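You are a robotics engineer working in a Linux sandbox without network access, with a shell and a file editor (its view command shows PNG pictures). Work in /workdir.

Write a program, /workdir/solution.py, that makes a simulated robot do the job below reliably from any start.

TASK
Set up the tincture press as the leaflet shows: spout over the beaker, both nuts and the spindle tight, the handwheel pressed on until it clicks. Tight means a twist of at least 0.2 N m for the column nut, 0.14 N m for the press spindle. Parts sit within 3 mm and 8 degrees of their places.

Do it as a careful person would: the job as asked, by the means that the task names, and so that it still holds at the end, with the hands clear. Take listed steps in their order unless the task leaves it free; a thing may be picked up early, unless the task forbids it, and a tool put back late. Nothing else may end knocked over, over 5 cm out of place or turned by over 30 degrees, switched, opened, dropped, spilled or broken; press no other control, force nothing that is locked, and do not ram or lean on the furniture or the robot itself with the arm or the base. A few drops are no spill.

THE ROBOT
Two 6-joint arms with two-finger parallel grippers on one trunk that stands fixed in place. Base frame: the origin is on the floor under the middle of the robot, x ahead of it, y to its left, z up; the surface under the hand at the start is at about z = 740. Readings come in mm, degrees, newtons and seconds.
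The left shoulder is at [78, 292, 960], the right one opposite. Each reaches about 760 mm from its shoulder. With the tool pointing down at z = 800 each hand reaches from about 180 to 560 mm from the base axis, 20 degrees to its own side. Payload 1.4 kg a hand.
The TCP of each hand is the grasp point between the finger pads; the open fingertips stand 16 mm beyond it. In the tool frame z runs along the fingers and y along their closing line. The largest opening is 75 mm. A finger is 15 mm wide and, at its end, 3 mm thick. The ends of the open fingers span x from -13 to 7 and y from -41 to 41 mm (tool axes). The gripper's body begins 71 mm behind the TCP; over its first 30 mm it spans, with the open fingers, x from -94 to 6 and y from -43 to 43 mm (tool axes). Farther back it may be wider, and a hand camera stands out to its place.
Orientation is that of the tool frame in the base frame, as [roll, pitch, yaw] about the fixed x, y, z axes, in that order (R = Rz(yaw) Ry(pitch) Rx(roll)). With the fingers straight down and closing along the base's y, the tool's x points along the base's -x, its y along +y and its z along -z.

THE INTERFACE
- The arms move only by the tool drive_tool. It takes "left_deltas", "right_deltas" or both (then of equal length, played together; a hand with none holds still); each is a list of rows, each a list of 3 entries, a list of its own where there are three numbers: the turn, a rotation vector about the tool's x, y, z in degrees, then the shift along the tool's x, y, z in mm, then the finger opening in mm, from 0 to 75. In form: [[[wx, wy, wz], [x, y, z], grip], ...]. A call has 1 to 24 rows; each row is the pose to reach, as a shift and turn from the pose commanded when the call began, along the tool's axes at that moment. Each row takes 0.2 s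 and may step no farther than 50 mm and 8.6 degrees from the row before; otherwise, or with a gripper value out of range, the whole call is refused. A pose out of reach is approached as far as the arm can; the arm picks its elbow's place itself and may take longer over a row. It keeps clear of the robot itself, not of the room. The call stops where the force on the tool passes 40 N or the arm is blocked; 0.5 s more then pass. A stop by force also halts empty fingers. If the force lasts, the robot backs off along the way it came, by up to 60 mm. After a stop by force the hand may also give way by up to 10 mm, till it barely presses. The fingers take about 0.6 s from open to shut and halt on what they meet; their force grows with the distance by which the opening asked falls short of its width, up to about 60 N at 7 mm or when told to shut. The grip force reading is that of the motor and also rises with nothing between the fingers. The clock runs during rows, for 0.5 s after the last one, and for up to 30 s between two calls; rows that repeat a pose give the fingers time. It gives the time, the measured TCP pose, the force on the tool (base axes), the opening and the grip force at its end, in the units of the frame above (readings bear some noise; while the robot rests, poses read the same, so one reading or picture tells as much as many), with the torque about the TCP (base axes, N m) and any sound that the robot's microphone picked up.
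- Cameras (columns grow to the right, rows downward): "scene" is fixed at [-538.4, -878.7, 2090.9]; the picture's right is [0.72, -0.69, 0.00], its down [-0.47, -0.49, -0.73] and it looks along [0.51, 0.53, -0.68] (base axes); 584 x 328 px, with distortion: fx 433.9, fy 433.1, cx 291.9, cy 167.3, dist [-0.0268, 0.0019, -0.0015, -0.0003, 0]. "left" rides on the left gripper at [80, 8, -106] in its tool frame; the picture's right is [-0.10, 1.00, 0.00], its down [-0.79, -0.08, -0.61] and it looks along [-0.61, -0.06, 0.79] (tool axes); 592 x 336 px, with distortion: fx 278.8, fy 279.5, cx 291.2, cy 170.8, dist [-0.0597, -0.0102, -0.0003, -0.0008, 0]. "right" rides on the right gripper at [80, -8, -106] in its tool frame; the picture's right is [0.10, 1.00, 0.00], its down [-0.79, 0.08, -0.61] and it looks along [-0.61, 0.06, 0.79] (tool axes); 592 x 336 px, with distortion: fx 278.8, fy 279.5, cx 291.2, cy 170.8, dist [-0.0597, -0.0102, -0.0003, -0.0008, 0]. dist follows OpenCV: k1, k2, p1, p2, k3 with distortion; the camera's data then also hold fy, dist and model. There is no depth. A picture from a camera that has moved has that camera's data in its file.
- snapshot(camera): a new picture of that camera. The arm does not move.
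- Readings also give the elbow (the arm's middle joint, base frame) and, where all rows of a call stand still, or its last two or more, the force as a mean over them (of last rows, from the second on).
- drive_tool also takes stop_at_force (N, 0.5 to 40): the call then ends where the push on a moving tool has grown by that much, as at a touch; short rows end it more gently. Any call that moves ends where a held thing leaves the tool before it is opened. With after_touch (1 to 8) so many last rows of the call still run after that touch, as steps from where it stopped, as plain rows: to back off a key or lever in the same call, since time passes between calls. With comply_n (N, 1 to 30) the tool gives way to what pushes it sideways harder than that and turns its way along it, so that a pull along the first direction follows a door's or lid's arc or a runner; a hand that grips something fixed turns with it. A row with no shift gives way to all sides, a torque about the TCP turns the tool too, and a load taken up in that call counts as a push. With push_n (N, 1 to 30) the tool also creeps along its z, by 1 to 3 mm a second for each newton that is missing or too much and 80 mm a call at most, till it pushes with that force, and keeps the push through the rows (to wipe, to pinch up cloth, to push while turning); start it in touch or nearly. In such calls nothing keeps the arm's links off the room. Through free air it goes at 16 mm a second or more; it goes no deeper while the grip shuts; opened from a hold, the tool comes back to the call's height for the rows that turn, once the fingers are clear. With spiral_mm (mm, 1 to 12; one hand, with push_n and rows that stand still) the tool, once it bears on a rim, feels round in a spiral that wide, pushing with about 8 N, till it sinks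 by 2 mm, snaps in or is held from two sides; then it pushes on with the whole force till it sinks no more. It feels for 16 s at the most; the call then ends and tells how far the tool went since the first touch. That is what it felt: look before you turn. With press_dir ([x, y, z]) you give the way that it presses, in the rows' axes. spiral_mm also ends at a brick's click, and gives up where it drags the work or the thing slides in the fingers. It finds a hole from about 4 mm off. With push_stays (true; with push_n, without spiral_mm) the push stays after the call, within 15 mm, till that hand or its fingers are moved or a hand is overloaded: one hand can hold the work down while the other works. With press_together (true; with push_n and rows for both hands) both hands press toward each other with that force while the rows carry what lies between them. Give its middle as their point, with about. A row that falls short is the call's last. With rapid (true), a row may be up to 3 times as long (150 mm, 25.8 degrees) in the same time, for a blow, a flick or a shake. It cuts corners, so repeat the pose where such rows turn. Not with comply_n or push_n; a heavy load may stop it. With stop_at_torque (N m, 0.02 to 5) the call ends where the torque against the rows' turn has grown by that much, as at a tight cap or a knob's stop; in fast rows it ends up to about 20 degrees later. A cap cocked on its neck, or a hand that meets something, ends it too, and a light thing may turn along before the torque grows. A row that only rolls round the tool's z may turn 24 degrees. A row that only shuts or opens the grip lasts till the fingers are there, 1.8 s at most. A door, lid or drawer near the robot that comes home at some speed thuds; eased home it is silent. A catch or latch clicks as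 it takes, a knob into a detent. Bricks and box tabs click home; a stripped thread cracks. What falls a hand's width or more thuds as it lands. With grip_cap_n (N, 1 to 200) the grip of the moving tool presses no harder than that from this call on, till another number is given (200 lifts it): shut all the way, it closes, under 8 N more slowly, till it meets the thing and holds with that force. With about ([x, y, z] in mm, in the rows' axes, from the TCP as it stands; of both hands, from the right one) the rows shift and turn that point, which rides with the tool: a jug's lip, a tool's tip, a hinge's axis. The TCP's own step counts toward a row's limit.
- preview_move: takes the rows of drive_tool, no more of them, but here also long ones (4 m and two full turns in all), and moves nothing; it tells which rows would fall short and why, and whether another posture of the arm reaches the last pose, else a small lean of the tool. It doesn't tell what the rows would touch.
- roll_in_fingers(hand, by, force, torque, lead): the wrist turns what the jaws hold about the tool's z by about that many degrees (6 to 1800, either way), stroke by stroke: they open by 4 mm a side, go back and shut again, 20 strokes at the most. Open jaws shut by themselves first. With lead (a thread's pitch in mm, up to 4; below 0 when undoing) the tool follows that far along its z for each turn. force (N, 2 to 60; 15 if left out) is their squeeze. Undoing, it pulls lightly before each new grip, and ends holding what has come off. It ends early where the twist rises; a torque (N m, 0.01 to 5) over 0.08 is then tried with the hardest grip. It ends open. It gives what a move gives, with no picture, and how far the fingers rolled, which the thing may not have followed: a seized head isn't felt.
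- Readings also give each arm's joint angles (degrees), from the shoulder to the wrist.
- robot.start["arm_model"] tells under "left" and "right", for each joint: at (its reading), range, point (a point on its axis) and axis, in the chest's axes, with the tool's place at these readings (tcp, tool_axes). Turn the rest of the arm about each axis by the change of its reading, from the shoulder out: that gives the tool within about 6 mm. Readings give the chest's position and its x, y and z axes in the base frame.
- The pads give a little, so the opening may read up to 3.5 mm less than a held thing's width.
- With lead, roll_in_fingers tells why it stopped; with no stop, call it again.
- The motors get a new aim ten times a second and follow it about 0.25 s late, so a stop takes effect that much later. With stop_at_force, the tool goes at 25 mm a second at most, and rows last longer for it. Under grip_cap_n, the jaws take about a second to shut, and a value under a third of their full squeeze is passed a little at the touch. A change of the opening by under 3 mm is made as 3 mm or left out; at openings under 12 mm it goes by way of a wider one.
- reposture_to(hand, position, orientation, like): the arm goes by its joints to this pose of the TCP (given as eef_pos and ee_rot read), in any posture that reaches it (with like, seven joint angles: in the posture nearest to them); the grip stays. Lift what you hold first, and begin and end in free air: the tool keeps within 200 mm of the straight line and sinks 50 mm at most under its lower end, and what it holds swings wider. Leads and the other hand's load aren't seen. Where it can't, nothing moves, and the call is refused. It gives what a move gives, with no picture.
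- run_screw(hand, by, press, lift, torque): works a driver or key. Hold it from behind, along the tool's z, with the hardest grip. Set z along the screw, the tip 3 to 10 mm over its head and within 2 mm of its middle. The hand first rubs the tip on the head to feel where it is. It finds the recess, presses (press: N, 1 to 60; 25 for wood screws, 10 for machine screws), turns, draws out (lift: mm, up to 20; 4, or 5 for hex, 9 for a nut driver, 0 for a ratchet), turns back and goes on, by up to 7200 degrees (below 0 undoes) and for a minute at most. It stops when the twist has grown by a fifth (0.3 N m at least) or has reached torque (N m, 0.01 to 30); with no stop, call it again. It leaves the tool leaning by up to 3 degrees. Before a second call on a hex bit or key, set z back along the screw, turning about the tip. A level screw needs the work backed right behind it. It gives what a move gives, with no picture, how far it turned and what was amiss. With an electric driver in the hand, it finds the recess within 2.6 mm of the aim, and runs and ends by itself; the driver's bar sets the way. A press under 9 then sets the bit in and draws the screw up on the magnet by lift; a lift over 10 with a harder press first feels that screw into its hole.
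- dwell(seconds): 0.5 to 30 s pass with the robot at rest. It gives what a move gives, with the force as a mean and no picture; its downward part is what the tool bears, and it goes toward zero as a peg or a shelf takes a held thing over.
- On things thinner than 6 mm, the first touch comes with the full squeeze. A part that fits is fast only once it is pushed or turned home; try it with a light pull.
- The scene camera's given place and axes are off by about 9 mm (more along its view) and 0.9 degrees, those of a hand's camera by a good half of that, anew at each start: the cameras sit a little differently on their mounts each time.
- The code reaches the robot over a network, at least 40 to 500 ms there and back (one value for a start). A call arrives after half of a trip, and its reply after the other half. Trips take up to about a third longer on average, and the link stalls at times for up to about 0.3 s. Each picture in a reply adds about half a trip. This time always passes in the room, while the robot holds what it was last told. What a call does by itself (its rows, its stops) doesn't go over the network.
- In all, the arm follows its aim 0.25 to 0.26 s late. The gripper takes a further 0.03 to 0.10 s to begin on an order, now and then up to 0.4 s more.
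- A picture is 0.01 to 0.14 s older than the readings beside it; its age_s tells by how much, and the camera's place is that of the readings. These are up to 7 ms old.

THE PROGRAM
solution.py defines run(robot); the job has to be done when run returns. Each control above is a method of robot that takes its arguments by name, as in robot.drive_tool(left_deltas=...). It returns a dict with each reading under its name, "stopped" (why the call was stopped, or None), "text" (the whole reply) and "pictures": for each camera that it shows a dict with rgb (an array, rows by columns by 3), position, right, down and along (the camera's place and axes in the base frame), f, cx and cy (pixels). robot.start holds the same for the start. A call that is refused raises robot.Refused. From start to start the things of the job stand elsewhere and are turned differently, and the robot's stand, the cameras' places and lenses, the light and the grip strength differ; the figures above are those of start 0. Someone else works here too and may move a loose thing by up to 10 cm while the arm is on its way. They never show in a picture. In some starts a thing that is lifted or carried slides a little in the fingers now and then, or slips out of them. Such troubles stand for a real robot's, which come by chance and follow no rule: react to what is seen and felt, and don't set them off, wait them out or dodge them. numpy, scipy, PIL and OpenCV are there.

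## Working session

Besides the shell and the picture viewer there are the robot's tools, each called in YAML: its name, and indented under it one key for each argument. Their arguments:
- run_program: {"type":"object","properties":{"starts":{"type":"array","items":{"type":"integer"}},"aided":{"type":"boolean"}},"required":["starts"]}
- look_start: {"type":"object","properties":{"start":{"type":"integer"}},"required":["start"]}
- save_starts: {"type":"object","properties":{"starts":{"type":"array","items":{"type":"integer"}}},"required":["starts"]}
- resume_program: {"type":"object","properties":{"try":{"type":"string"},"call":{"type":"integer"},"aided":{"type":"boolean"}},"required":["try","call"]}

Start 0 reads:
time_s: 0.0
left_eef_pos: [281.9, 181.0, 1031.1]
left_ee_rot: [179.5, 0.3, 179.4]
left_ft_force: [-1.0, 0.5, 0.3]
left_torque: [0.0, -0.01, 0.0]
left_opening: 75.0
left_grasp_force: 0.1
left_joint angles: [24.6, 5.2, 0.0, 87.5, 87.3, 90.6, 24.0]
left_elbow: [99.8, 282.1, 1223.2]
right_eef_pos: [289.6, -420.5, 971.9]
right_ee_rot: [-179.5, -0.8, 179.5]
right_ft_force: [1.5, 1.3, -0.8]
right_torque: [-0.03, 0.01, -0.03]
right_opening: 75.0
right_grasp_force: 0.1
right_joint angles: [-23.4, 6.4, 0.0, 99.9, 74.3, 90.8, -23.0]
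right_elbow: [105.0, -320.0, 1222.0]
chest position: [0.1, -0.0, 960.0]
chest axes: [[1.0, 0.0, 0.0], [0.0, 1.0, 0.0], [0.0, 0.0, 1.0]]
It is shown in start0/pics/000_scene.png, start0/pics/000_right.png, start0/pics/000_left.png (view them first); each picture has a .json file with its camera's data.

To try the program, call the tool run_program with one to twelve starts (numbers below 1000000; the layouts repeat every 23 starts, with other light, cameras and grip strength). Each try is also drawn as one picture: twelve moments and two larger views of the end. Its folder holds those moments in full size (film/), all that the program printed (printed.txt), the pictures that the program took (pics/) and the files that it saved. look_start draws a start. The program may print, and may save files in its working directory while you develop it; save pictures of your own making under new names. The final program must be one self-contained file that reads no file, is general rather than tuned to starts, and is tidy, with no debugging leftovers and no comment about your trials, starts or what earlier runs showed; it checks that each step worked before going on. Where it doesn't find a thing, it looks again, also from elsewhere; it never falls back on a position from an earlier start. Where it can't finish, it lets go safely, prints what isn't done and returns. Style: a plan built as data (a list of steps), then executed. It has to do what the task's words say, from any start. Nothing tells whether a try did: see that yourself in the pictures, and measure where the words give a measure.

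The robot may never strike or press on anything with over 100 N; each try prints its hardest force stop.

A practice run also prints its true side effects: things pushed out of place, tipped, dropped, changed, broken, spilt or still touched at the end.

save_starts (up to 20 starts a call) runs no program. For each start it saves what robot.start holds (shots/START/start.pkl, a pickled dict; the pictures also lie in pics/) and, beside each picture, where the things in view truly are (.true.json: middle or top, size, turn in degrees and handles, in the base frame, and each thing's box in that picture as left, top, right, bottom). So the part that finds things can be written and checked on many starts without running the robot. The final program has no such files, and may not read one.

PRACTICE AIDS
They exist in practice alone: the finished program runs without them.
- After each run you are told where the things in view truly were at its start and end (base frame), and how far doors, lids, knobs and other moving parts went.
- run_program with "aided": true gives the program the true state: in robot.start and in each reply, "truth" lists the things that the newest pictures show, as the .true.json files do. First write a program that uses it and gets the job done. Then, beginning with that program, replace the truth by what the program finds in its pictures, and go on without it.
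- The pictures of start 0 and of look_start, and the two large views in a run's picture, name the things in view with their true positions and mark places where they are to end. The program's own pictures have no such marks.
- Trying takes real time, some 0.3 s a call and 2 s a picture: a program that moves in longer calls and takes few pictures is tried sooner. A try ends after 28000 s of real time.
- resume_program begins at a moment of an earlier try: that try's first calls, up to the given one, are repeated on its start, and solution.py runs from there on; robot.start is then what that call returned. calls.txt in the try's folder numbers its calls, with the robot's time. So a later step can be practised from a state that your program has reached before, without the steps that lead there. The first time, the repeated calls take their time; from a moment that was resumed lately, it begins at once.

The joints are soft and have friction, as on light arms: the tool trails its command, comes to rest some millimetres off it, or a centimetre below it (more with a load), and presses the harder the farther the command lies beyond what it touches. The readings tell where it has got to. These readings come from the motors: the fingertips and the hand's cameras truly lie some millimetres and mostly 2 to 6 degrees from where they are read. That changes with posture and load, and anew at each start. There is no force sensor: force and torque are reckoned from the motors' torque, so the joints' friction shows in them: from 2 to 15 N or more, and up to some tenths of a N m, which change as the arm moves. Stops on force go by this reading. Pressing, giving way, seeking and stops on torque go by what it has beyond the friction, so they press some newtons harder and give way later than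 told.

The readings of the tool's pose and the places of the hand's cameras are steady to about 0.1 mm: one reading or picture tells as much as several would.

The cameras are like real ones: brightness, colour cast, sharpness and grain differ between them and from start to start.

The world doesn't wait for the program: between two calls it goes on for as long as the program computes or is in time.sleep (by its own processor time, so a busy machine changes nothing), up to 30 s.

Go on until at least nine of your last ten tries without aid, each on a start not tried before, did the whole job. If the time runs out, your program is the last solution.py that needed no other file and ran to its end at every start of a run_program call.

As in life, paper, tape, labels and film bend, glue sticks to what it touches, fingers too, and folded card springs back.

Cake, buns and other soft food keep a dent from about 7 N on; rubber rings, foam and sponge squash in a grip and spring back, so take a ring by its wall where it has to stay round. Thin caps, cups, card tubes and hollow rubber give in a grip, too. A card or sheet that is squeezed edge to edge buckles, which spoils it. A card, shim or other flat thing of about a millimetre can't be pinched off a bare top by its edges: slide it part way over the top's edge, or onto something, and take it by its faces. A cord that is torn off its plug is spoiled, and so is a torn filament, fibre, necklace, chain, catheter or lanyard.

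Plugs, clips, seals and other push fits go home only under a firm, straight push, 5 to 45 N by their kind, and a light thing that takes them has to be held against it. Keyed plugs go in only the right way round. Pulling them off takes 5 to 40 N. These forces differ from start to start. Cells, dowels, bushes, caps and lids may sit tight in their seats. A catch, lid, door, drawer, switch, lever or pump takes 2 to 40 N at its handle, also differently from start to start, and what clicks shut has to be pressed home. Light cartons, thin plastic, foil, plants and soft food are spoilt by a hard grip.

```bash
cd /workdir; ls -laR . | head -50; cat start0/pics/*.json; nproc; free -g; python3 -V
```

```text
.:
total 16
drwxr-xr-x  4 agent agent 4096 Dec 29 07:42 .
drwxr-xr-x 22 root  root  4096 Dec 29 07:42 ..
drwxr-xr-x  2 agent agent 4096 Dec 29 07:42 pics
drwxr-xr-x  3 agent agent 4096 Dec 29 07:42 start0

./pics:
total 8
drwxr-xr-x 2 agent agent 4096 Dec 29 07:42 .
drwxr-xr-x 4 agent agent 4096 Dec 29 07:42 ..

./start0:
total 12
drwxr-xr-x 3 agent agent 4096 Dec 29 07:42 .
drwxr-xr-x 4 agent agent 4096 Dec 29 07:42 ..
drwxr-xr-x 2 agent agent 4096 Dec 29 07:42 pics

./start0/pics:
total 872
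drwxr-xr-x 2 agent agent   4096 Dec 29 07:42 .
drwxr-xr-x 3 agent agent   4096 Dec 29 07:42 ..
-rw-r--r-- 1 agent agent    274 Jan  1  1970 000_left.json
-rw-r--r-- 1 agent agent 262674 Jan  1  1970 000_left.png
-rw-r--r-- 1 agent agent    278 Jan  1  1970 000_right.json
-rw-r--r-- 1 agent agent 315629 Jan  1  1970 000_right.png
-rw-r--r-- 1 agent agent    278 Jan  1  1970 000_scene.json
-rw-r--r-- 1 agent agent 286715 Jan  1  1970 000_scene.png
{"position": [201.6, 187.2, 1137.5], "right": [0.1072, 0.9942, 0.0106], "down": [0.7825, -0.091, 0.616], "along": [0.6133, -0.0577, -0.7878], "f": 278.8, "cx": 291.2, "cy": 170.8, "fy": 279.5, "dist": [-0.0597, -0.0102, -0.0003, -0.0008, 0], "model": "radial", "age_s": 0.1}{"position": [212.3, -426.8, 1079.1], "right": [-0.0895, 0.996, -0.0067], "down": [0.7952, 0.0754, 0.6016], "along": [0.5997, 0.0486, -0.7987], "f": 278.8, "cx": 291.2, "cy": 170.8, "fy": 279.5, "dist": [-0.0597, -0.0102, -0.0003, -0.0008, 0], "model": "radial", "age_s": 0.103}{"position": [-538.4, -878.7, 2090.9], "right": [0.7242, -0.6896, 0.0], "down": [-0.4693, -0.4929, -0.7327], "along": [0.5052, 0.5306, -0.6806], "f": 433.9, "cx": 291.9, "cy": 167.3, "fy": 433.1, "dist": [-0.0268, 0.0019, -0.0015, -0.0003, 0], "model": "radial", "age_s": 0.102}2
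               total        used        free      shared  buff/cache   available
Mem:               3           0           3           0           0           3
Swap:              0           0           0
Python 3.13.15
```

View /workdir/start0/pics/000_scene.png

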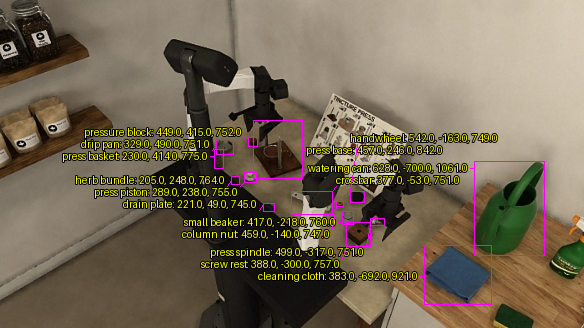

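View /workdir/start0/pics/000_right.png

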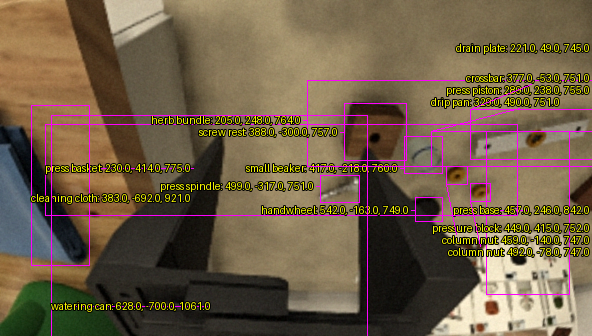

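View /workdir/start0/pics/000_left.png

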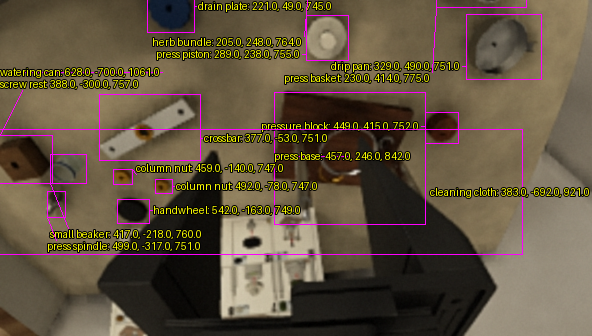

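save_starts:
  starts: [0,1,2,3,4,5,6,7,8,9,10,11]

```text
shots/0: start.pkl, pics/000_scene.true.json, pics/000_right.true.json, pics/000_left.true.json
shots/1: start.pkl, pics/000_scene.true.json, pics/000_right.true.json, pics/000_left.true.json
shots/2: start.pkl, pics/000_scene.true.json, pics/000_right.true.json, pics/000_left.true.json
shots/3: start.pkl, pics/000_scene.true.json, pics/000_right.true.json, pics/000_left.true.json
shots/4: start.pkl, pics/000_scene.true.json, pics/000_right.true.json, pics/000_left.true.json
shots/5: start.pkl, pics/000_scene.true.json, pics/000_right.true.json, pics/000_left.true.json
shots/6: start.pkl, pics/000_scene.true.json, pics/000_right.true.json, pics/000_left.true.json
shots/7: start.pkl, pics/000_scene.true.json, pics/000_right.true.json, pics/000_left.true.json
shots/8: start.pkl, pics/000_scene.true.json, pics/000_right.true.json, pics/000_left.true.json
shots/9: start.pkl, pics/000_scene.true.json, pics/000_right.true.json, pics/000_left.true.json
shots/10: start.pkl, pics/000_scene.true.json, pics/000_right.true.json, pics/000_left.true.json
shots/11: start.pkl, pics/000_scene.true.json, pics/000_right.true.json, pics/000_left.true.json
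```

```bash
cd /workdir; ls -R shots | head -40; pip list 2>/dev/null; which gcc g++ cc
```

```text
shots:
0
1
10
11
2
3
4
5
6
7
8
9

shots/0:
pics
start.pkl

shots/0/pics:
000_left.json
000_left.png
000_left.true.json
000_right.json
000_right.png
000_right.true.json
000_scene.json
000_scene.png
000_scene.true.json

shots/1:
pics
start.pkl

shots/1/pics:
000_left.json
000_left.png
000_left.true.json
000_right.json
000_right.png
000_right.true.jsonwhich: no gcc in (/usr/local/sbin:/usr/local/bin:/usr/sbin:/usr/bin:/sbin:/bin)
which: no g++ in (/usr/local/sbin:/usr/local/bin:/usr/sbin:/usr/bin:/sbin:/bin)
which: no cc in (/usr/local/sbin:/usr/local/bin:/usr/sbin:/usr/bin:/sbin:/bin)
```

```bash
cd /workdir; cat shots/0/pics/000_scene.true.json; echo; cat shots/0/pics/000_left.true.json; echo; python3 -c "
import pickle
d=pickle.load(open('shots/0/start.pkl','rb'))
for k,v in d.items():
    if k!='pictures': print(k,':',v)
print({k:(v if k!='rgb' else v.shape) for k,v in d['pictures']['left'].items()})
import numpy,scipy,cv2,PIL;print(numpy.__version__,scipy.__version__,cv2.__version__,PIL.__version__)
"
```

```text
{"time_s": 0.0, "things": [{"name": "press base", "centre": [457.0, 246.0, 842.0], "size": [200.0, 156.0, 205.0], "yaw": 73.0, "tilt": 0, "foot_top_z": [740.0, 945.0], "box": [253, 120, 302, 178]}, {"name": "small beaker", "centre": [417.0, -218.0, 760.0], "size": [40.0, 40.0, 40.0], "yaw": -19.0, "tilt": 0, "foot_top_z": [740.0, 780.0], "box": [342, 211, 353, 224]}, {"name": "drip pan", "centre": [329.0, 490.0, 751.0], "size": [76.0, 100.0, 22.0], "yaw": 174.0, "tilt": 0, "foot_top_z": [740.0, 762.0], "handles": [[333.0, 527.0, 751.0]], "box": [216, 139, 233, 154]}, {"name": "drain plate", "centre": [221.0, 49.0, 745.0], "size": [53.0, 53.0, 10.0], "yaw": 31.0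, "tilt": 0, "foot_top_z": [740.0, 750.0], "box": [263, 203, 274, 211]}, {"name": "press basket", "centre": [230.0, 414.0, 775.0], "size": [58.0, 58.0, 70.0], "yaw": 6.0, "tilt": 0, "foot_top_z": [740.0, 810.0], "box": [214, 149, 223, 168]}, {"name": "herb bundle", "centre": [205.0, 248.0, 764.0], "size": [48.0, 49.0, 48.0], "yaw": 132.0, "tilt": 0, "foot_top_z": [740.0, 788.0], "box": [231, 176, 239, 184]}, {"name": "press piston", "centre": [289.0, 238.0, 755.0], "size": [53.0, 53.0, 30.0], "yaw": 96.0, "tilt": 0, "foot_top_z": [740.0, 769.0], "box": [244, 172, 256, 182]}, {"name": "pressure block", "centre": [449.0, 415.0, 752.0], "size": [44.0, 44.0, 24.0], "yaw": 32.0, "tilt": 0, "foot_top_z": [740.0, 764.0], "box": [248, 137, 257, 146]}, {"name": "crossbar", "centre": [377.0, -53.0, 751.0], "size": [176.0, 30.0, 22.0], "yaw": 107.0, "tilt": 0, "foot_top_z": [740.0, 762.0], "box": [291, 191, 332, 214]}, {"name": "column nut", "centre": [459.0, -140.0, 747.0], "size": [28.0, 28.0, 14.0], "yaw": -107.0, "tilt": 0, "foot_top_z": [740.0, 754.0], "box": [336, 201, 343, 206]}, {"name": "column nut", "centre": [492.0, -78.0, 747.0], "size": [28.0, 28.0, 14.0], "yaw": 166.0, "tilt": 0, "foot_top_z": [740.0, 754.0]}, {"name": "press spindle", "centre": [499.0, -317.0, 751.0], "size": [26.0, 26.0, 85.0], "yaw": -51.0, "tilt": 83, "foot_top_z": [733.0, 768.0], "box": [370, 218, 384, 225]}, {"name": "handwheel", "centre": [542.0, -163.0, 749.0], "size": [58.0, 58.0, 18.0], "yaw": -32.0, "tilt": 0, "foot_top_z": [740.0, 758.0], "box": [350, 191, 364, 202]}, {"name": "screw rest", "centre": [388.0, -300.0, 757.0], "size": [64.0, 64.0, 34.0], "yaw": -90.0, "tilt": 0, "foot_top_z": [740.0, 774.0], "box": [346, 222, 370, 246]}, {"name": "cleaning cloth", "centre": [383.0, -692.0, 921.0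], "corners": [[462.0, -618.0, 918.0], [294.0, -632.0, 922.0], [311.0, -765.0, 937.0], [454.0, -766.0, 914.0]], "top_z": 945.0, "own_corners": [[313.0, -614.0, 913.0], [309.0, -624.0, 919.0], [294.0, -632.0, 922.0], [318.0, -613.0, 929.0]], "lies_open": 0.27, "box": [424, 245, 491, 304]}, {"name": "watering can", "centre": [628.0, -700.0, 1061.0], "size": [321.0, 148.0, 302.0], "yaw": 0.0, "tilt": 0, "foot_top_z": [910.0, 1212.0], "handles": [[660.0, -700.0, 1199.0]], "box": [474, 161, 544, 255]}]}
{"time_s": 0.0, "things": [{"name": "press base", "centre": [457.0, 246.0, 842.0], "size": [200.0, 156.0, 205.0], "yaw": 73.0, "tilt": 0, "foot_top_z": [740.0, 945.0], "box": [274, 92, 425, 224]}, {"name": "small beaker", "centre": [417.0, -218.0, 760.0], "size": [40.0, 40.0, 40.0], "yaw": -19.0, "tilt": 0, "foot_top_z": [740.0, 780.0], "box": [50, 154, 86, 183]}, {"name": "drip pan", "centre": [329.0, 490.0, 751.0], "size": [76.0, 100.0, 22.0], "yaw": 174.0, "tilt": 0, "foot_top_z": [740.0, 762.0], "handles": [[333.0, 527.0, 751.0]], "box": [466, 14, 541, 79]}, {"name": "drain plate", "centre": [221.0, 49.0, 745.0], "size": [53.0, 53.0, 10.0], "yaw": 31.0, "tilt": 0, "foot_top_z": [740.0, 750.0], "box": [147, -18, 194, 32]}, {"name": "press basket", "centre": [230.0, 414.0, 775.0], "size": [58.0, 58.0, 70.0], "yaw": 6.0, "tilt": 0, "foot_top_z": [740.0, 810.0], "box": [436, -66, 526, 7]}, {"name": "herb bundle", "centre": [205.0, 248.0, 764.0], "size": [48.0, 49.0, 48.0], "yaw": 132.0, "tilt": 0, "foot_top_z": [740.0, 788.0], "box": [308, -63, 357, -11]}, {"name": "press piston", "centre": [289.0, 238.0, 755.0], "size": [53.0, 53.0, 30.0], "yaw": 96.0, "tilt": 0, "foot_top_z": [740.0, 769.0], "box": [306, 15, 348, 60]}, {"name": "pressure block", "centre": [449.0, 415.0, 752.0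], "size": [44.0, 44.0, 24.0], "yaw": 32.0, "tilt": 0, "foot_top_z": [740.0, 764.0], "box": [425, 112, 458, 143]}, {"name": "crossbar", "centre": [377.0, -53.0, 751.0], "size": [176.0, 30.0, 22.0], "yaw": 107.0, "tilt": 0, "foot_top_z": [740.0, 762.0], "box": [99, 94, 200, 160]}, {"name": "column nut", "centre": [459.0, -140.0, 747.0], "size": [28.0, 28.0, 14.0], "yaw": -107.0, "tilt": 0, "foot_top_z": [740.0, 754.0], "box": [113, 169, 132, 184]}, {"name": "column nut", "centre": [492.0, -78.0, 747.0], "size": [28.0, 28.0, 14.0], "yaw": 166.0, "tilt": 0, "foot_top_z": [740.0, 754.0], "box": [155, 179, 172, 193]}, {"name": "press spindle", "centre": [499.0, -317.0, 751.0], "size": [26.0, 26.0, 85.0], "yaw": -51.0, "tilt": 83, "foot_top_z": [733.0, 768.0], "box": [47, 191, 65, 217]}, {"name": "handwheel", "centre": [542.0, -163.0, 749.0], "size": [58.0, 58.0, 18.0], "yaw": -32.0, "tilt": 0, "foot_top_z": [740.0, 758.0], "box": [117, 199, 149, 223]}, {"name": "screw rest", "centre": [388.0, -300.0, 757.0], "size": [64.0, 64.0, 34.0], "yaw": -90.0, "tilt": 0, "foot_top_z": [740.0, 774.0], "box": [-8, 135, 52, 183]}, {"name": "cleaning cloth", "centre": [383.0, -692.0, 921.0], "corners": [[462.0, -618.0, 918.0], [294.0, -632.0, 922.0], [311.0, -765.0, 937.0], [454.0, -766.0, 914.0]], "top_z": 945.0, "own_corners": [[313.0, -614.0, 913.0], [309.0, -624.0, 919.0], [294.0, -632.0, 922.0], [318.0, -613.0, 929.0]], "lies_open": 0.27, "box": [-47, 129, 522, 254]}, {"name": "watering can", "centre": [628.0, -700.0, 1061.0], "size": [321.0, 148.0, 302.0], "yaw": 0.0, "tilt": 0, "foot_top_z": [910.0, 1212.0], "handles": [[660.0, -700.0, 1199.0]], "box": [-26, -254, 1038, 403]}]}
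stopped : None
text : time_s: 0.0
left_eef_pos: [281.9, 181.0, 1031.1]
left_ee_rot: [179.5, 0.3, 179.4]
left_ft_force: [-1.0, 0.5, 0.3]
left_torque: [0.0, -0.01, 0.0]
left_opening: 75.0
left_grasp_force: 0.1
left_joint angles: [24.6, 5.2, 0.0, 87.5, 87.3, 90.6, 24.0]
left_elbow: [99.8, 282.1, 1223.2]
right_eef_pos: [289.6, -420.5, 971.9]
right_ee_rot: [-179.5, -0.8, 179.5]
right_ft_force: [1.5, 1.3, -0.8]
right_torque: [-0.03, 0.01, -0.03]
right_opening: 75.0
right_grasp_force: 0.1
right_joint angles: [-23.4, 6.4, 0.0, 99.9, 74.3, 90.8, -23.0]
right_elbow: [105.0, -320.0, 1222.0]
chest position: [0.1, -0.0, 960.0]
chest axes: [[1.0, 0.0, 0.0], [0.0, 1.0, 0.0], [0.0, 0.0, 1.0]]
time_s : 0.0
left_eef_pos : [281.9, 181.0, 1031.1]
left_ee_rot : [179.5, 0.3, 179.4]
left_ft_force : [-1.0, 0.5, 0.3]
left_torque : [0.0, -0.01, 0.0]
left_opening : 75.0
left_grasp_force : 0.1
left_joint angles : [24.6, 5.2, 0.0, 87.5, 87.3, 90.6, 24.0]
left_elbow : [99.8, 282.1, 1223.2]
right_eef_pos : [289.6, -420.5, 971.9]
right_ee_rot : [-179.5, -0.8, 179.5]
right_ft_force : [1.5, 1.3, -0.8]
right_torque : [-0.03, 0.01, -0.03]
right_opening : 75.0
right_grasp_force : 0.1
right_joint angles : [-23.4, 6.4, 0.0, 99.9, 74.3, 90.8, -23.0]
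right_elbow : [105.0, -320.0, 1222.0]
chest position : [0.1, -0.0, 960.0]
chest axes : [[1.0, 0.0, 0.0], [0.0, 1.0, 0.0], [0.0, 0.0, 1.0]]
arm_model : {'left': {'at': [24.56, 5.16, 0.0, 87.48, 87.31, 90.61, 24.01], 'range': [[-148.0, 173.0], [-88.0, 118.0], [0.0, 0.0], [2.0, 175.0], [-88.0, 88.0], [2.0, 178.0], [-118.0, 118.0]], 'point': [[60.0, 300.0, -40.9], [78.2, 291.7, 0.0], [78.2, 291.7, 0.0], [99.8, 281.8, 262.9], [324.9, 178.9, 311.6], [360.9, 162.5, 237.6], [325.1, 179.2, 202.3]], 'axis': [[0.0, 0.0, -1.0], [0.4157, 0.9095, 0.0], [0.0, 0.0, 0.0], [0.4157, 0.9095, 0.0], [0.4157, 0.9095, 0.0], [0.9095, -0.4157, 0.0007], [-0.0051, -0.0093, 0.9999]], 'slides': [False, False, False, False, False, False, False], 'tcp': [281.8, 180.9, 71.1], 'tool_axes': [[-0.9999, 0.0097, -0.005], [0.0097, 0.9999, 0.0094], [0.0051, 0.0093, -0.9999]]}, 'right': {'at': [-23.44, 6.38, 0.0, 99.86, 74.27, 90.75, -22.96], 'range': [[-148.0, 173.0], [-88.0, 118.0], [0.0, 0.0], [2.0, 175.0], [-88.0, 88.0], [2.0, 178.0], [-118.0, 118.0]], 'point': [[60.0, -300.0, -40.9], [78.4, -307.9, 0.0], [78.4, -307.9, 0.0], [105.3, -319.6, 262.4], [336.5, -419.8, 251.5], [372.1, -435.3, 177.1], [335.4, -419.9, 142.2]], 'axis': [[0.0, 0.0, 1.0], [0.3977, 0.9175, 0.0], [0.0, 0.0, 0.0], [0.3977, 0.9175, 0.0], [0.3977, 0.9175, 0.0], [-0.9175, 0.3977, 0.0089], [-0.0134, -0.0085, -0.9999]], 'slides': [False, False, False, False, False, False, False], 'tcp': [289.6, -420.6, 11.8], 'tool_axes': [[-0.9999, 0.0083, 0.0133], [0.0082, 0.9999, -0.0086], [-0.0134, -0.0085, -0.9999]]}}
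{'position': array([ 201.6,  187.2, 1137.5]), 'right': array([0.1072, 0.9942, 0.0106]), 'down': array([ 0.7825, -0.091 ,  0.616 ]), 'along': array([ 0.6133, -0.0577, -0.7878]), 'f': 278.8, 'cx': 291.2, 'cy': 170.8, 'fy': 279.5, 'dist': array([-0.0597, -0.0102, -0.0003, -0.0008,  0.    ]), 'model': 'radial', 'age_s': 0.1, 'rgb': (336, 592, 3)}
2.3.5 1.16.1 4.12.0 12.3.0
```

```bash
cd /workdir; mkdir -p tmp; python3 -c "
from PIL import Image
im=Image.open('shots/0/pics/000_scene.png'); print(im.size)
im.crop((190,70,450,280)).resize((1300,1050),Image.LANCZOS).save('tmp/a.png')
W=Image.new('RGB',(584*3,328*4))
for i in range(12): W.paste(Image.open(f'shots/{i}/pics/000_scene.png'),((i%3)*584,(i//3)*328))
W.save('tmp/b.png')
"
```

```text
(584, 328)
```

View /workdir/tmp/a.png

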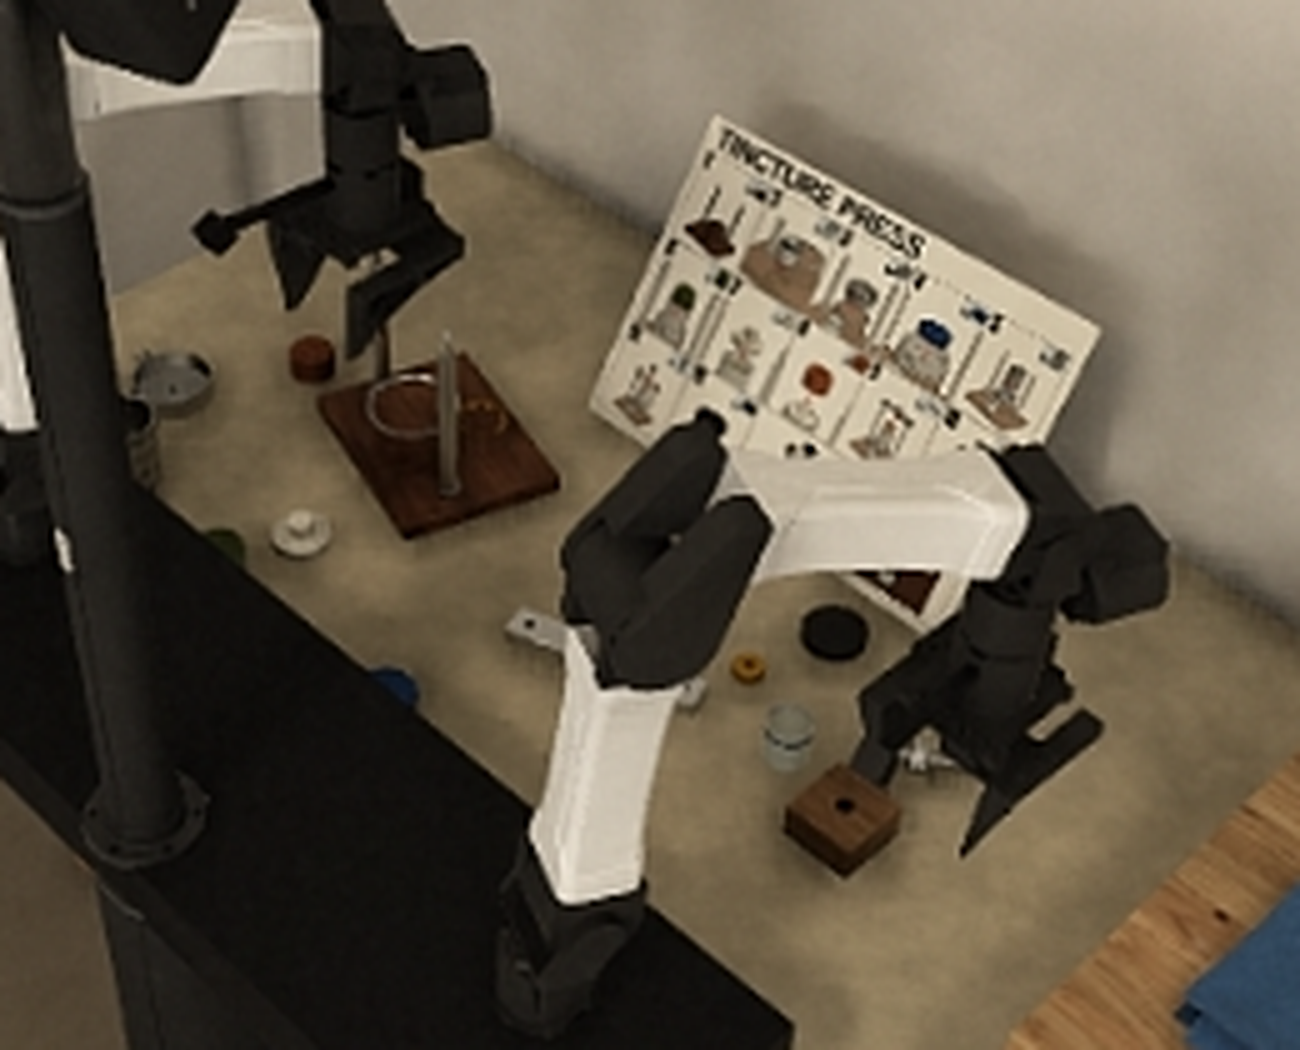

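View /workdir/tmp/b.png

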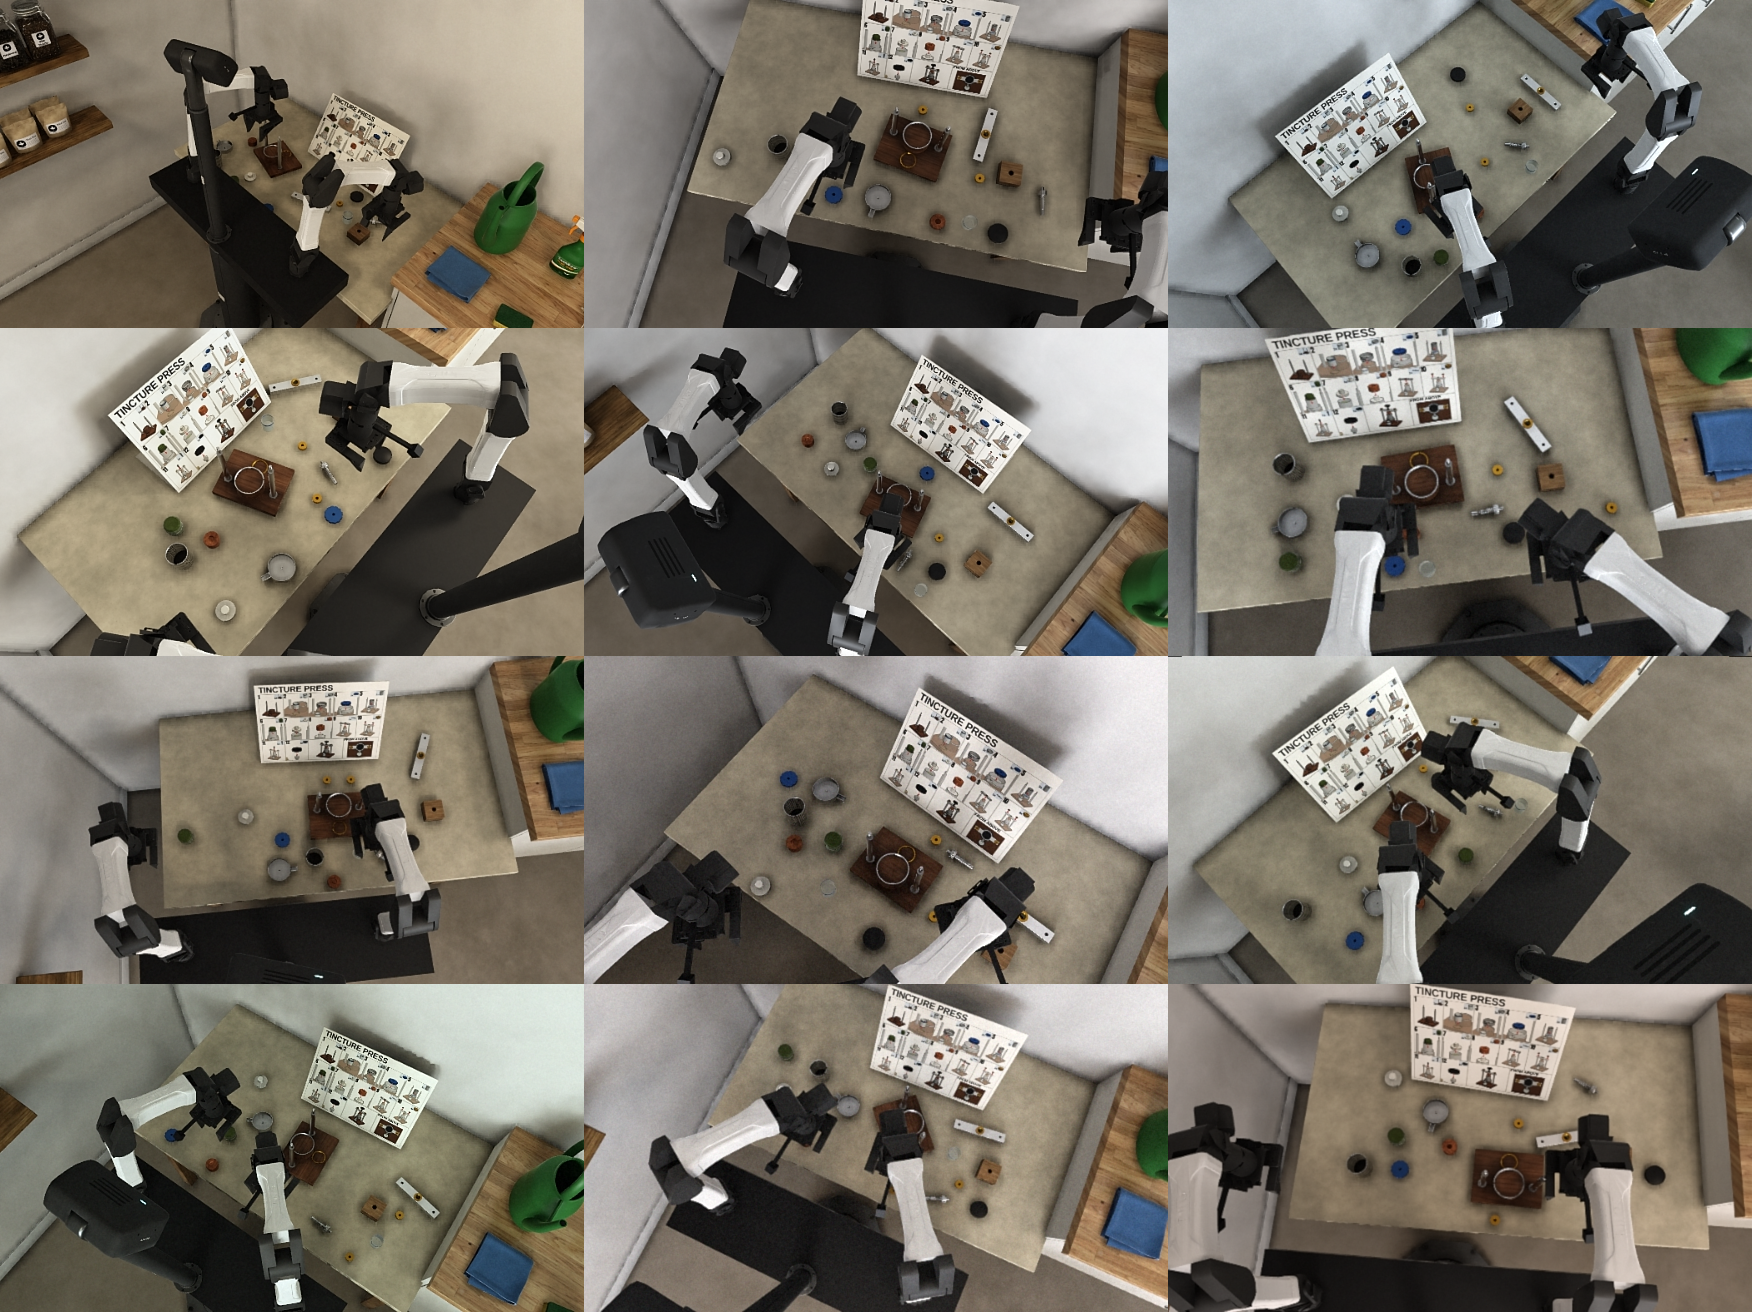

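save_starts:
  starts: [12,13,14,15,16,17,18,19,20,21,22,23,24,46]

```text
shots/12: start.pkl, pics/000_scene.true.json, pics/000_right.true.json, pics/000_left.true.json
shots/13: start.pkl, pics/000_scene.true.json, pics/000_right.true.json, pics/000_left.true.json
shots/14: start.pkl, pics/000_scene.true.json, pics/000_right.true.json, pics/000_left.true.json
shots/15: start.pkl, pics/000_scene.true.json, pics/000_right.true.json, pics/000_left.true.json
shots/16: start.pkl, pics/000_scene.true.json, pics/000_right.true.json, pics/000_left.true.json
shots/17: start.pkl, pics/000_scene.true.json, pics/000_right.true.json, pics/000_left.true.json
shots/18: start.pkl, pics/000_scene.true.json, pics/000_right.true.json, pics/000_left.true.json
shots/19: start.pkl, pics/000_scene.true.json, pics/000_right.true.json, pics/000_left.true.json
shots/20: start.pkl, pics/000_scene.true.json, pics/000_right.true.json, pics/000_left.true.json
shots/21: start.pkl, pics/000_scene.true.json, pics/000_right.true.json, pics/000_left.true.json
shots/22: start.pkl, pics/000_scene.true.json, pics/000_right.true.json, pics/000_left.true.json
shots/23: start.pkl, pics/000_scene.true.json, pics/000_right.true.json, pics/000_left.true.json
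shots/24: start.pkl, pics/000_scene.true.json, pics/000_right.true.json, pics/000_left.true.json
shots/46: start.pkl, pics/000_scene.true.json, pics/000_right.true.json, pics/000_left.true.json
```

look_start:
  start: 1

```text
time_s: 0.0
left_eef_pos: [316.8, 237.2, 974.0]
left_ee_rot: [179.6, 0.1, 179.6]
left_ft_force: [-0.8, -0.1, 0.2]
left_torque: [0.0, -0.02, 0.01]
left_opening: 74.9
left_grasp_force: 0.0
left_joint angles: [12.1, 7.6, 0.0, 97.8, 74.5, 90.4, 11.6]
left_elbow: [114.0, 288.1, 1221.8]
right_eef_pos: [290.5, -414.2, 971.5]
right_ee_rot: [-180.0, -1.1, 179.6]
right_ft_force: [-0.2, -0.4, 0.2]
right_torque: [-0.02, 0.01, -0.04]
right_opening: 74.9
right_grasp_force: 0.0
right_joint angles: [-22.5, 6.4, 0.0, 99.9, 74.7, 90.4, -22.0]
right_elbow: [105.9, -319.0, 1222.0]
chest position: [-0.1, 0.0, 960.3]
chest axes: [[1.0, 0.0, 0.0], [0.0, 1.0, 0.0], [0.0, 0.0, 1.0]]
pictures: runs/003_start1/pics/000_scene.png, runs/003_start1/pics/000_right.png, runs/003_start1/pics/000_left.png
```

```bash
cd /workdir; cat > tmp/tab.py <<'E'
import json,pickle,glob,numpy as np
for s in list(range(25))+[46]:
    T={}
    for c in ('scene','left','right'):
        for t in json.load(open(f'shots/{s}/pics/000_{c}.true.json'))['things']:
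            T[(t['name'],tuple(t['centre']))]=t
    d=pickle.load(open(f'shots/{s}/start.pkl','rb'))
    print(s,'L',d['left_eef_pos'],'R',d['right_eef_pos'],'cam',d['pictures']['scene']['position'],d['pictures']['scene']['rgb'].shape,d['pictures']['left']['rgb'].shape,d['pictures']['left']['f'])
    o=[]
    for k,t in sorted(T.items()):
        if 'yaw' in t: o.append(f"{t['name'].split()[-1]}({t['centre'][0]:.0f},{t['centre'][1]:.0f},{t['centre'][2]:.0f}|{t['yaw']:.0f})")
    print('   ',' '.join(o))
E
python3 tmp/tab.py
```

```text
0 L [281.9, 181.0, 1031.1] R [289.6, -420.5, 971.9] cam [-538.4 -878.7 2090.9] (328, 584, 3) (336, 592, 3) 278.8
    nut(459,-140,747|-107) nut(492,-78,747|166) crossbar(377,-53,751|107) plate(221,49,745|31) pan(329,490,751|174) handwheel(542,-163,749|-32) bundle(205,248,764|132) base(457,246,842|73) basket(230,414,775|6) piston(289,238,755|96) spindle(499,-317,751|-51) block(449,415,752|32) rest(388,-300,757|-90) beaker(417,-218,760|-19) can(628,-700,1061|0)
1 L [316.8, 237.2, 974.0] R [290.5, -414.2, 971.5] cam [ 143.5   92.3 1909.9] (328, 584, 3) (336, 592, 3) 278.8
    nut(459,-165,747|-91) nut(642,39,747|-104) crossbar(599,-163,751|-8) plate(324,252,745|129) pan(329,124,751|-101) handwheel(307,-240,749|160) bundle(424,261,764|-23) base(514,48,842|-100) basket(426,437,775|-54) piston(369,611,755|-89) spindle(428,-358,751|-172) block(305,-62,752|167) rest(488,-250,757|-90) beaker(320,-152,760|-14)
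2 L [292.1, 163.7, 975.6] R [282.2, -437.4, 1013.0] cam [ 120.6  343.3 2121. ] (328, 584, 3) (336, 592, 3) 278.8
    nut(438,-75,747|142) nut(622,-183,747|-74) crossbar(491,-413,751|179) plate(462,275,745|-165) pan(480,417,751|88) handwheel(752,-247,749|39) bundle(301,255,764|97) base(510,94,842|-28) basket(341,338,775|-93) piston(638,395,755|-11) spindle(405,-199,751|36) block(333,66,752|-158) rest(488,-300,757|-90) beaker(315,-173,760|21)
3 L [271.2, 450.4, 974.9] R [296.2, -150.4, 974.9] cam [ 133.4  301.3 1804.8] (328, 584, 3) (336, 592, 3) 278.8
    nut(372,-65,747|80) nut(519,-170,747|-107) crossbar(689,-333,751|56) plate(304,-59,745|-176) pan(316,167,751|162) handwheel(313,-307,749|-81) bundle(617,270,764|-10) base(547,18,842|20) basket(534,318,775|159) piston(348,337,755|60) spindle(400,-153,751|163) block(512,226,752|28) rest(488,-350,757|-90) beaker(651,-156,760|-12)
4 L [290.1, 424.8, 1013.8] R [294.0, -156.7, 974.7] cam [ 151.7 -318.3 2184.3] (328, 584, 3) (336, 592, 3) 278.8
    nut(370,-118,747|91) nut(520,-250,747|165) crossbar(727,-391,751|90) plate(671,-67,745|-101) pan(601,209,751|104) handwheel(428,-318,749|-64) bundle(551,99,764|101) base(504,-65,842|-73) basket(622,316,775|-110) piston(452,194,755|-87) spindle(383,-215,751|-174) block(471,334,752|-9) rest(538,-400,757|-90) beaker(346,-319,760|0)
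5 L [358.0, 250.7, 974.8] R [266.0, -65.3, 975.4] cam [ 267.6  110.8 1868.7] (328, 584, 3) (336, 592, 3) 278.8
    nut(440,-297,747|69) nut(577,-15,747|124) crossbar(695,-113,751|-152) plate(358,278,745|-173) pan(496,541,751|-165) handwheel(405,-35,749|-99) bundle(396,536,764|35) base(577,186,842|93) basket(642,528,775|123) piston(531,389,755|131) spindle(471,26,751|93) block(435,228,752|30) rest(538,-150,757|-90) beaker(339,196,760|-171)
6 L [305.2, 380.3, 970.9] R [274.0, -282.8, 974.5] cam [  76.1  -29.7 2195. ] (328, 584, 3) (336, 592, 3) 278.8
    nut(581,-285,747|37) nut(589,-201,747|-50) crossbar(643,-544,751|157) plate(390,-24,745|71) pan(288,-17,751|-2) handwheel(334,-458,749|54) bundle(431,301,764|-116) base(456,-224,842|-92) basket(311,-125,775|-125) piston(484,94,755|105) spindle(288,-357,751|-139) block(230,-182,752|180) rest(438,-550,757|-90) beaker(319,-277,760|102)
7 L [269.7, -57.1, 978.0] R [160.3, -545.4, 974.1] cam [  91.8 -324.3 1865.9] (328, 584, 3) (336, 592, 3) 278.8
    nut(285,-526,747|-108) nut(491,-582,747|86) crossbar(240,-749,751|40) plate(764,-200,745|55) pan(694,-313,751|-39) handwheel(259,-362,749|-36) bundle(534,-302,764|-48) base(431,-457,842|43) basket(637,-213,775|130) piston(450,-91,755|-17) spindle(425,-632,751|-136) block(554,-194,752|45) rest(168,-663,757|-135) beaker(407,-268,760|124)
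8 L [264.4, 56.1, 977.3] R [343.1, -197.4, 975.6] cam [ 163.9  101.  1844.9] (328, 584, 3) (336, 592, 3) 278.8
    nut(355,-543,747|-129) nut(597,-246,747|3) crossbar(589,-502,751|36) plate(355,294,745|87) pan(399,174,751|89) handwheel(526,-252,749|74) bundle(284,-114,764|66) leaflet(751,-132,873|-94) base(483,-76,842|-169) basket(536,345,775|-160) piston(537,152,755|-118) spindle(329,-289,751|19) block(296,88,752|-105) rest(438,-450,757|-90) beaker(265,-365,760|-138)
9 L [344.0, 197.1, 975.2] R [260.8, -74.4, 975.0] cam [   9.7 -340.6 2202.4] (328, 584, 3) (336, 592, 3) 278.8
    nut(303,-368,747|60) nut(519,-435,747|58) crossbar(607,-455,751|-103) plate(312,409,745|-147) pan(539,172,751|-155) handwheel(337,-30,749|162) bundle(432,228,764|174) base(535,-46,842|4) basket(510,473,775|13) piston(685,271,755|-4) spindle(340,-232,751|84) block(302,208,752|-46) rest(488,-350,757|-90) beaker(394,-415,760|147)
10 L [301.5, 143.3, 974.6] R [314.2, -108.9, 975.1] cam [ 217.4 -114.5 1879.8] (328, 584, 3) (336, 592, 3) 278.8
    nut(304,-140,747|-6) nut(411,-328,747|-165) crossbar(607,-323,751|-83) plate(360,336,745|-131) pan(507,129,751|160) handwheel(361,-418,749|69) bundle(586,399,764|-16) base(508,-84,842|-138) basket(566,254,775|30) piston(461,349,755|150) spindle(337,-278,751|110) block(335,199,752|-31) rest(488,-400,757|-90) beaker(496,-271,760|-36)
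11 L [297.9, 398.8, 996.1] R [333.9, -295.9, 975.2] cam [ 214.7  -70.8 1891.5] (328, 584, 3) (336, 592, 3) 278.8
    nut(287,-152,747|85) nut(575,-206,747|123) crossbar(540,-347,751|104) plate(413,131,745|91) pan(582,44,751|-99) handwheel(448,-606,749|-143) bundle(505,148,764|-7) base(408,-182,842|89) basket(409,241,775|-102) piston(694,183,755|78) spindle(710,-406,751|59) block(489,-8,752|-180) rest(488,-500,757|-90) beaker(343,-454,760|-3)
12 L [314.6, 116.8, 975.6] R [296.9, -151.3, 974.8] cam [  34.1 -373.7 2113.7] (328, 584, 3) (336, 592, 3) 278.8
    nut(427,-479,747|-91) nut(538,-239,747|-46) crossbar(607,-290,751|-89) plate(397,118,745|15) pan(389,-9,751|-117) handwheel(409,-223,749|25) bundle(481,128,764|-10) base(573,-32,842|88) basket(377,353,775|-174) piston(677,216,755|4) spindle(378,-121,751|170) block(495,344,752|3) rest(488,-400,757|-90) beaker(352,-413,760|-69)
13 L [268.8, 49.8, 976.6] R [303.0, -252.0, 1002.0] cam [  49.7   86.3 2135. ] (328, 584, 3) (336, 592, 3) 278.8
    nut(248,-410,747|1) nut(581,-210,747|166) crossbar(471,-354,751|178) plate(361,210,745|10) pan(279,30,751|14) handwheel(316,-566,749|-92) bundle(579,172,764|86) base(411,-191,842|167) basket(475,147,775|142) piston(632,88,755|-73) spindle(313,-334,751|-22) block(573,-78,752|72) rest(438,-550,757|-90) beaker(244,-167,760|-49)
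14 L [298.1, 149.2, 975.0] R [313.0, -111.9, 975.4] cam [-215.6 -906.2 2247.4] (328, 584, 3) (336, 592, 3) 278.8
    nut(320,-143,747|141) nut(573,-117,747|-86) crossbar(452,-144,751|-12) plate(350,-41,745|23) pan(390,437,751|-169) handwheel(325,-301,749|60) bundle(348,214,764|-136) base(527,39,842|-124) basket(664,403,775|160) piston(573,385,755|29) spindle(408,-427,751|-26) block(520,256,752|11) rest(488,-300,757|-90) beaker(410,-248,760|136)
15 L [304.6, 133.6, 974.9] R [272.3, -445.6, 969.5] cam [ -49.7  793.2 1141.9] (328, 584, 3) (336, 592, 3) 278.8
    nut(376,-92,747|-155) nut(458,-322,747|-58) crossbar(686,-5,751|89) plate(724,310,745|-144) pan(590,187,751|122) handwheel(401,-195,749|12) bundle(355,204,764|-119) base(556,-10,842|-90) basket(395,404,775|44) piston(541,472,755|-179) spindle(544,-227,751|-30) block(419,28,752|104) rest(538,-350,757|-90) beaker(377,-379,760|-68)
16 L [317.5, 236.9, 974.5] R [263.7, -65.1, 1002.9] cam [ 269.   228.2 1889.7] (328, 584, 3) (336, 592, 3) 278.8
    nut(437,-99,747|67) nut(508,-230,747|140) crossbar(565,-112,751|-171) plate(397,332,745|7) pan(704,460,751|169) handwheel(367,-106,749|-3) bundle(606,424,764|51) base(553,56,842|-23) basket(577,309,775|77) piston(421,473,755|140) spindle(401,-255,751|-27) block(375,29,752|-136) rest(538,-300,757|-90) beaker(635,-333,760|47)
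17 L [309.4, 126.3, 974.3] R [253.4, -471.5, 1022.4] cam [ 263.6  120.2 1839.2] (328, 584, 3) (336, 592, 3) 278.8
    nut(341,-253,747|-154) nut(673,-318,747|100) crossbar(565,-146,751|-15) plate(387,-55,745|-34) pan(657,314,751|86) handwheel(362,-185,749|101) bundle(418,235,764|155) base(601,33,842|-84) basket(550,402,775|166) piston(382,334,755|11) spindle(454,-228,751|-171) block(482,312,752|116) rest(538,-300,757|-90) beaker(439,-299,760|7)
18 L [258.8, 463.8, 971.5] R [266.8, -462.4, 971.4] cam [ -87.7 -757.6 1912.4] (328, 584, 3) (336, 592, 3) 278.8
    nut(339,-40,747|-86) nut(661,-15,747|84) crossbar(562,-325,751|-83) plate(753,312,745|130) pan(342,190,751|174) handwheel(437,-496,749|91) bundle(534,107,764|106) base(470,-56,842|-90) basket(566,238,775|-114) piston(340,353,755|84) spindle(714,-291,751|-34) block(465,242,752|-19) rest(488,-400,757|-90) beaker(692,-378,760|67)
19 L [288.2, 419.1, 973.2] R [291.7, -162.8, 1019.8] cam [ 358.7 -110.  1840.2] (328, 584, 3) (336, 592, 3) 278.8
    nut(429,-289,747|147) nut(431,-100,747|-95) crossbar(704,-357,751|-51) plate(381,115,745|18) pan(619,73,751|135) handwheel(496,-365,749|-11) bundle(620,257,764|-139) base(614,-143,842|174) basket(731,201,775|-155) piston(500,236,755|-51) spindle(442,-214,751|6) block(467,105,752|90) beaker(460,40,760|75)
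20 L [232.1, 495.2, 971.3] R [285.4, -424.0, 971.3] cam [ 163.9    5.5 1859.3] (328, 584, 3) (336, 592, 3) 278.8
    nut(388,34,747|-114) nut(622,-5,747|-114) crossbar(731,-165,751|4) plate(389,136,745|0) pan(561,331,751|-163) handwheel(380,-186,749|68) bundle(553,554,764|128) base(506,140,842|-90) basket(549,453,775|14) piston(371,265,755|-6) spindle(624,97,751|134) block(305,53,752|-76) rest(488,-200,757|-90) beaker(319,192,760|154)
21 L [255.9, 470.8, 972.3] R [271.7, -455.2, 973.0] cam [ -33.1  143.8 2162.4] (328, 584, 3) (336, 592, 3) 278.8
    nut(385,-109,747|3) nut(624,-372,747|93) crossbar(478,-182,751|62) plate(439,476,745|-140) pan(588,197,751|36) handwheel(436,-469,749|97) bundle(668,312,764|97) base(569,10,842|-5) basket(528,359,775|-113) piston(464,193,755|1) spindle(614,-264,751|-51) block(482,264,752|-83) rest(538,-350,757|-90) beaker(644,-133,760|-131)
22 L [343.4, 196.6, 975.3] R [273.7, -442.6, 971.9] cam [ 194.8  762.9 1528.7] (328, 584, 3) (336, 592, 3) 278.8
    nut(332,-35,747|104) nut(439,132,747|65) crossbar(705,-308,751|-18) plate(318,54,745|140) pan(627,229,751|96) handwheel(422,-296,749|-22) bundle(438,359,764|-169) base(574,8,842|-178) basket(377,511,775|-162) piston(572,370,755|-56) spindle(426,-39,751|112) block(365,188,752|43) rest(538,-300,757|-90) beaker(364,-207,760|126)
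23 L [316.9, 236.1, 1007.4] R [286.8, -419.0, 972.4] cam [ 115.5  -97.2 1856.4] (328, 584, 3) (336, 592, 3) 278.8
    nut(459,-140,747|-107) nut(492,-78,747|166) crossbar(377,-53,751|107) plate(221,49,745|31) pan(329,490,751|174) handwheel(542,-163,749|-32) bundle(205,248,764|132) base(457,246,842|73) basket(230,414,775|6) piston(289,238,755|96) spindle(499,-317,751|-51) block(449,415,752|32) rest(388,-300,757|-90) beaker(417,-218,760|-19) can(628,-700,1061|0)
24 L [330.3, 217.1, 974.0] R [290.0, -414.2, 971.6] cam [-101.7    5.3 2193.1] (328, 584, 3) (336, 592, 3) 278.8
    nut(459,-165,747|-91) nut(642,39,747|-104) crossbar(599,-163,751|-8) plate(324,252,745|129) pan(329,124,751|-101) handwheel(307,-240,749|160) bundle(424,261,764|-23) base(514,48,842|-100) basket(426,437,775|-54) piston(369,611,755|-89) spindle(428,-358,751|-172) block(305,-62,752|167) rest(488,-250,757|-90) beaker(320,-152,760|-14)
46 L [323.6, 226.8, 975.0] R [289.8, -420.7, 999.8] cam [ 123.4 -217.9 1829.9] (328, 584, 3) (336, 592, 3) 278.8
    nut(459,-140,747|-107) nut(492,-78,747|166) crossbar(377,-53,751|107) plate(221,49,745|31) pan(329,490,751|174) handwheel(542,-163,749|-32) bundle(205,248,764|132) base(457,246,842|73) basket(230,414,775|6) piston(289,238,755|96) spindle(499,-317,751|-51) block(449,415,752|32) rest(388,-300,757|-90) beaker(417,-218,760|-19) can(628,-700,1061|0)
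```

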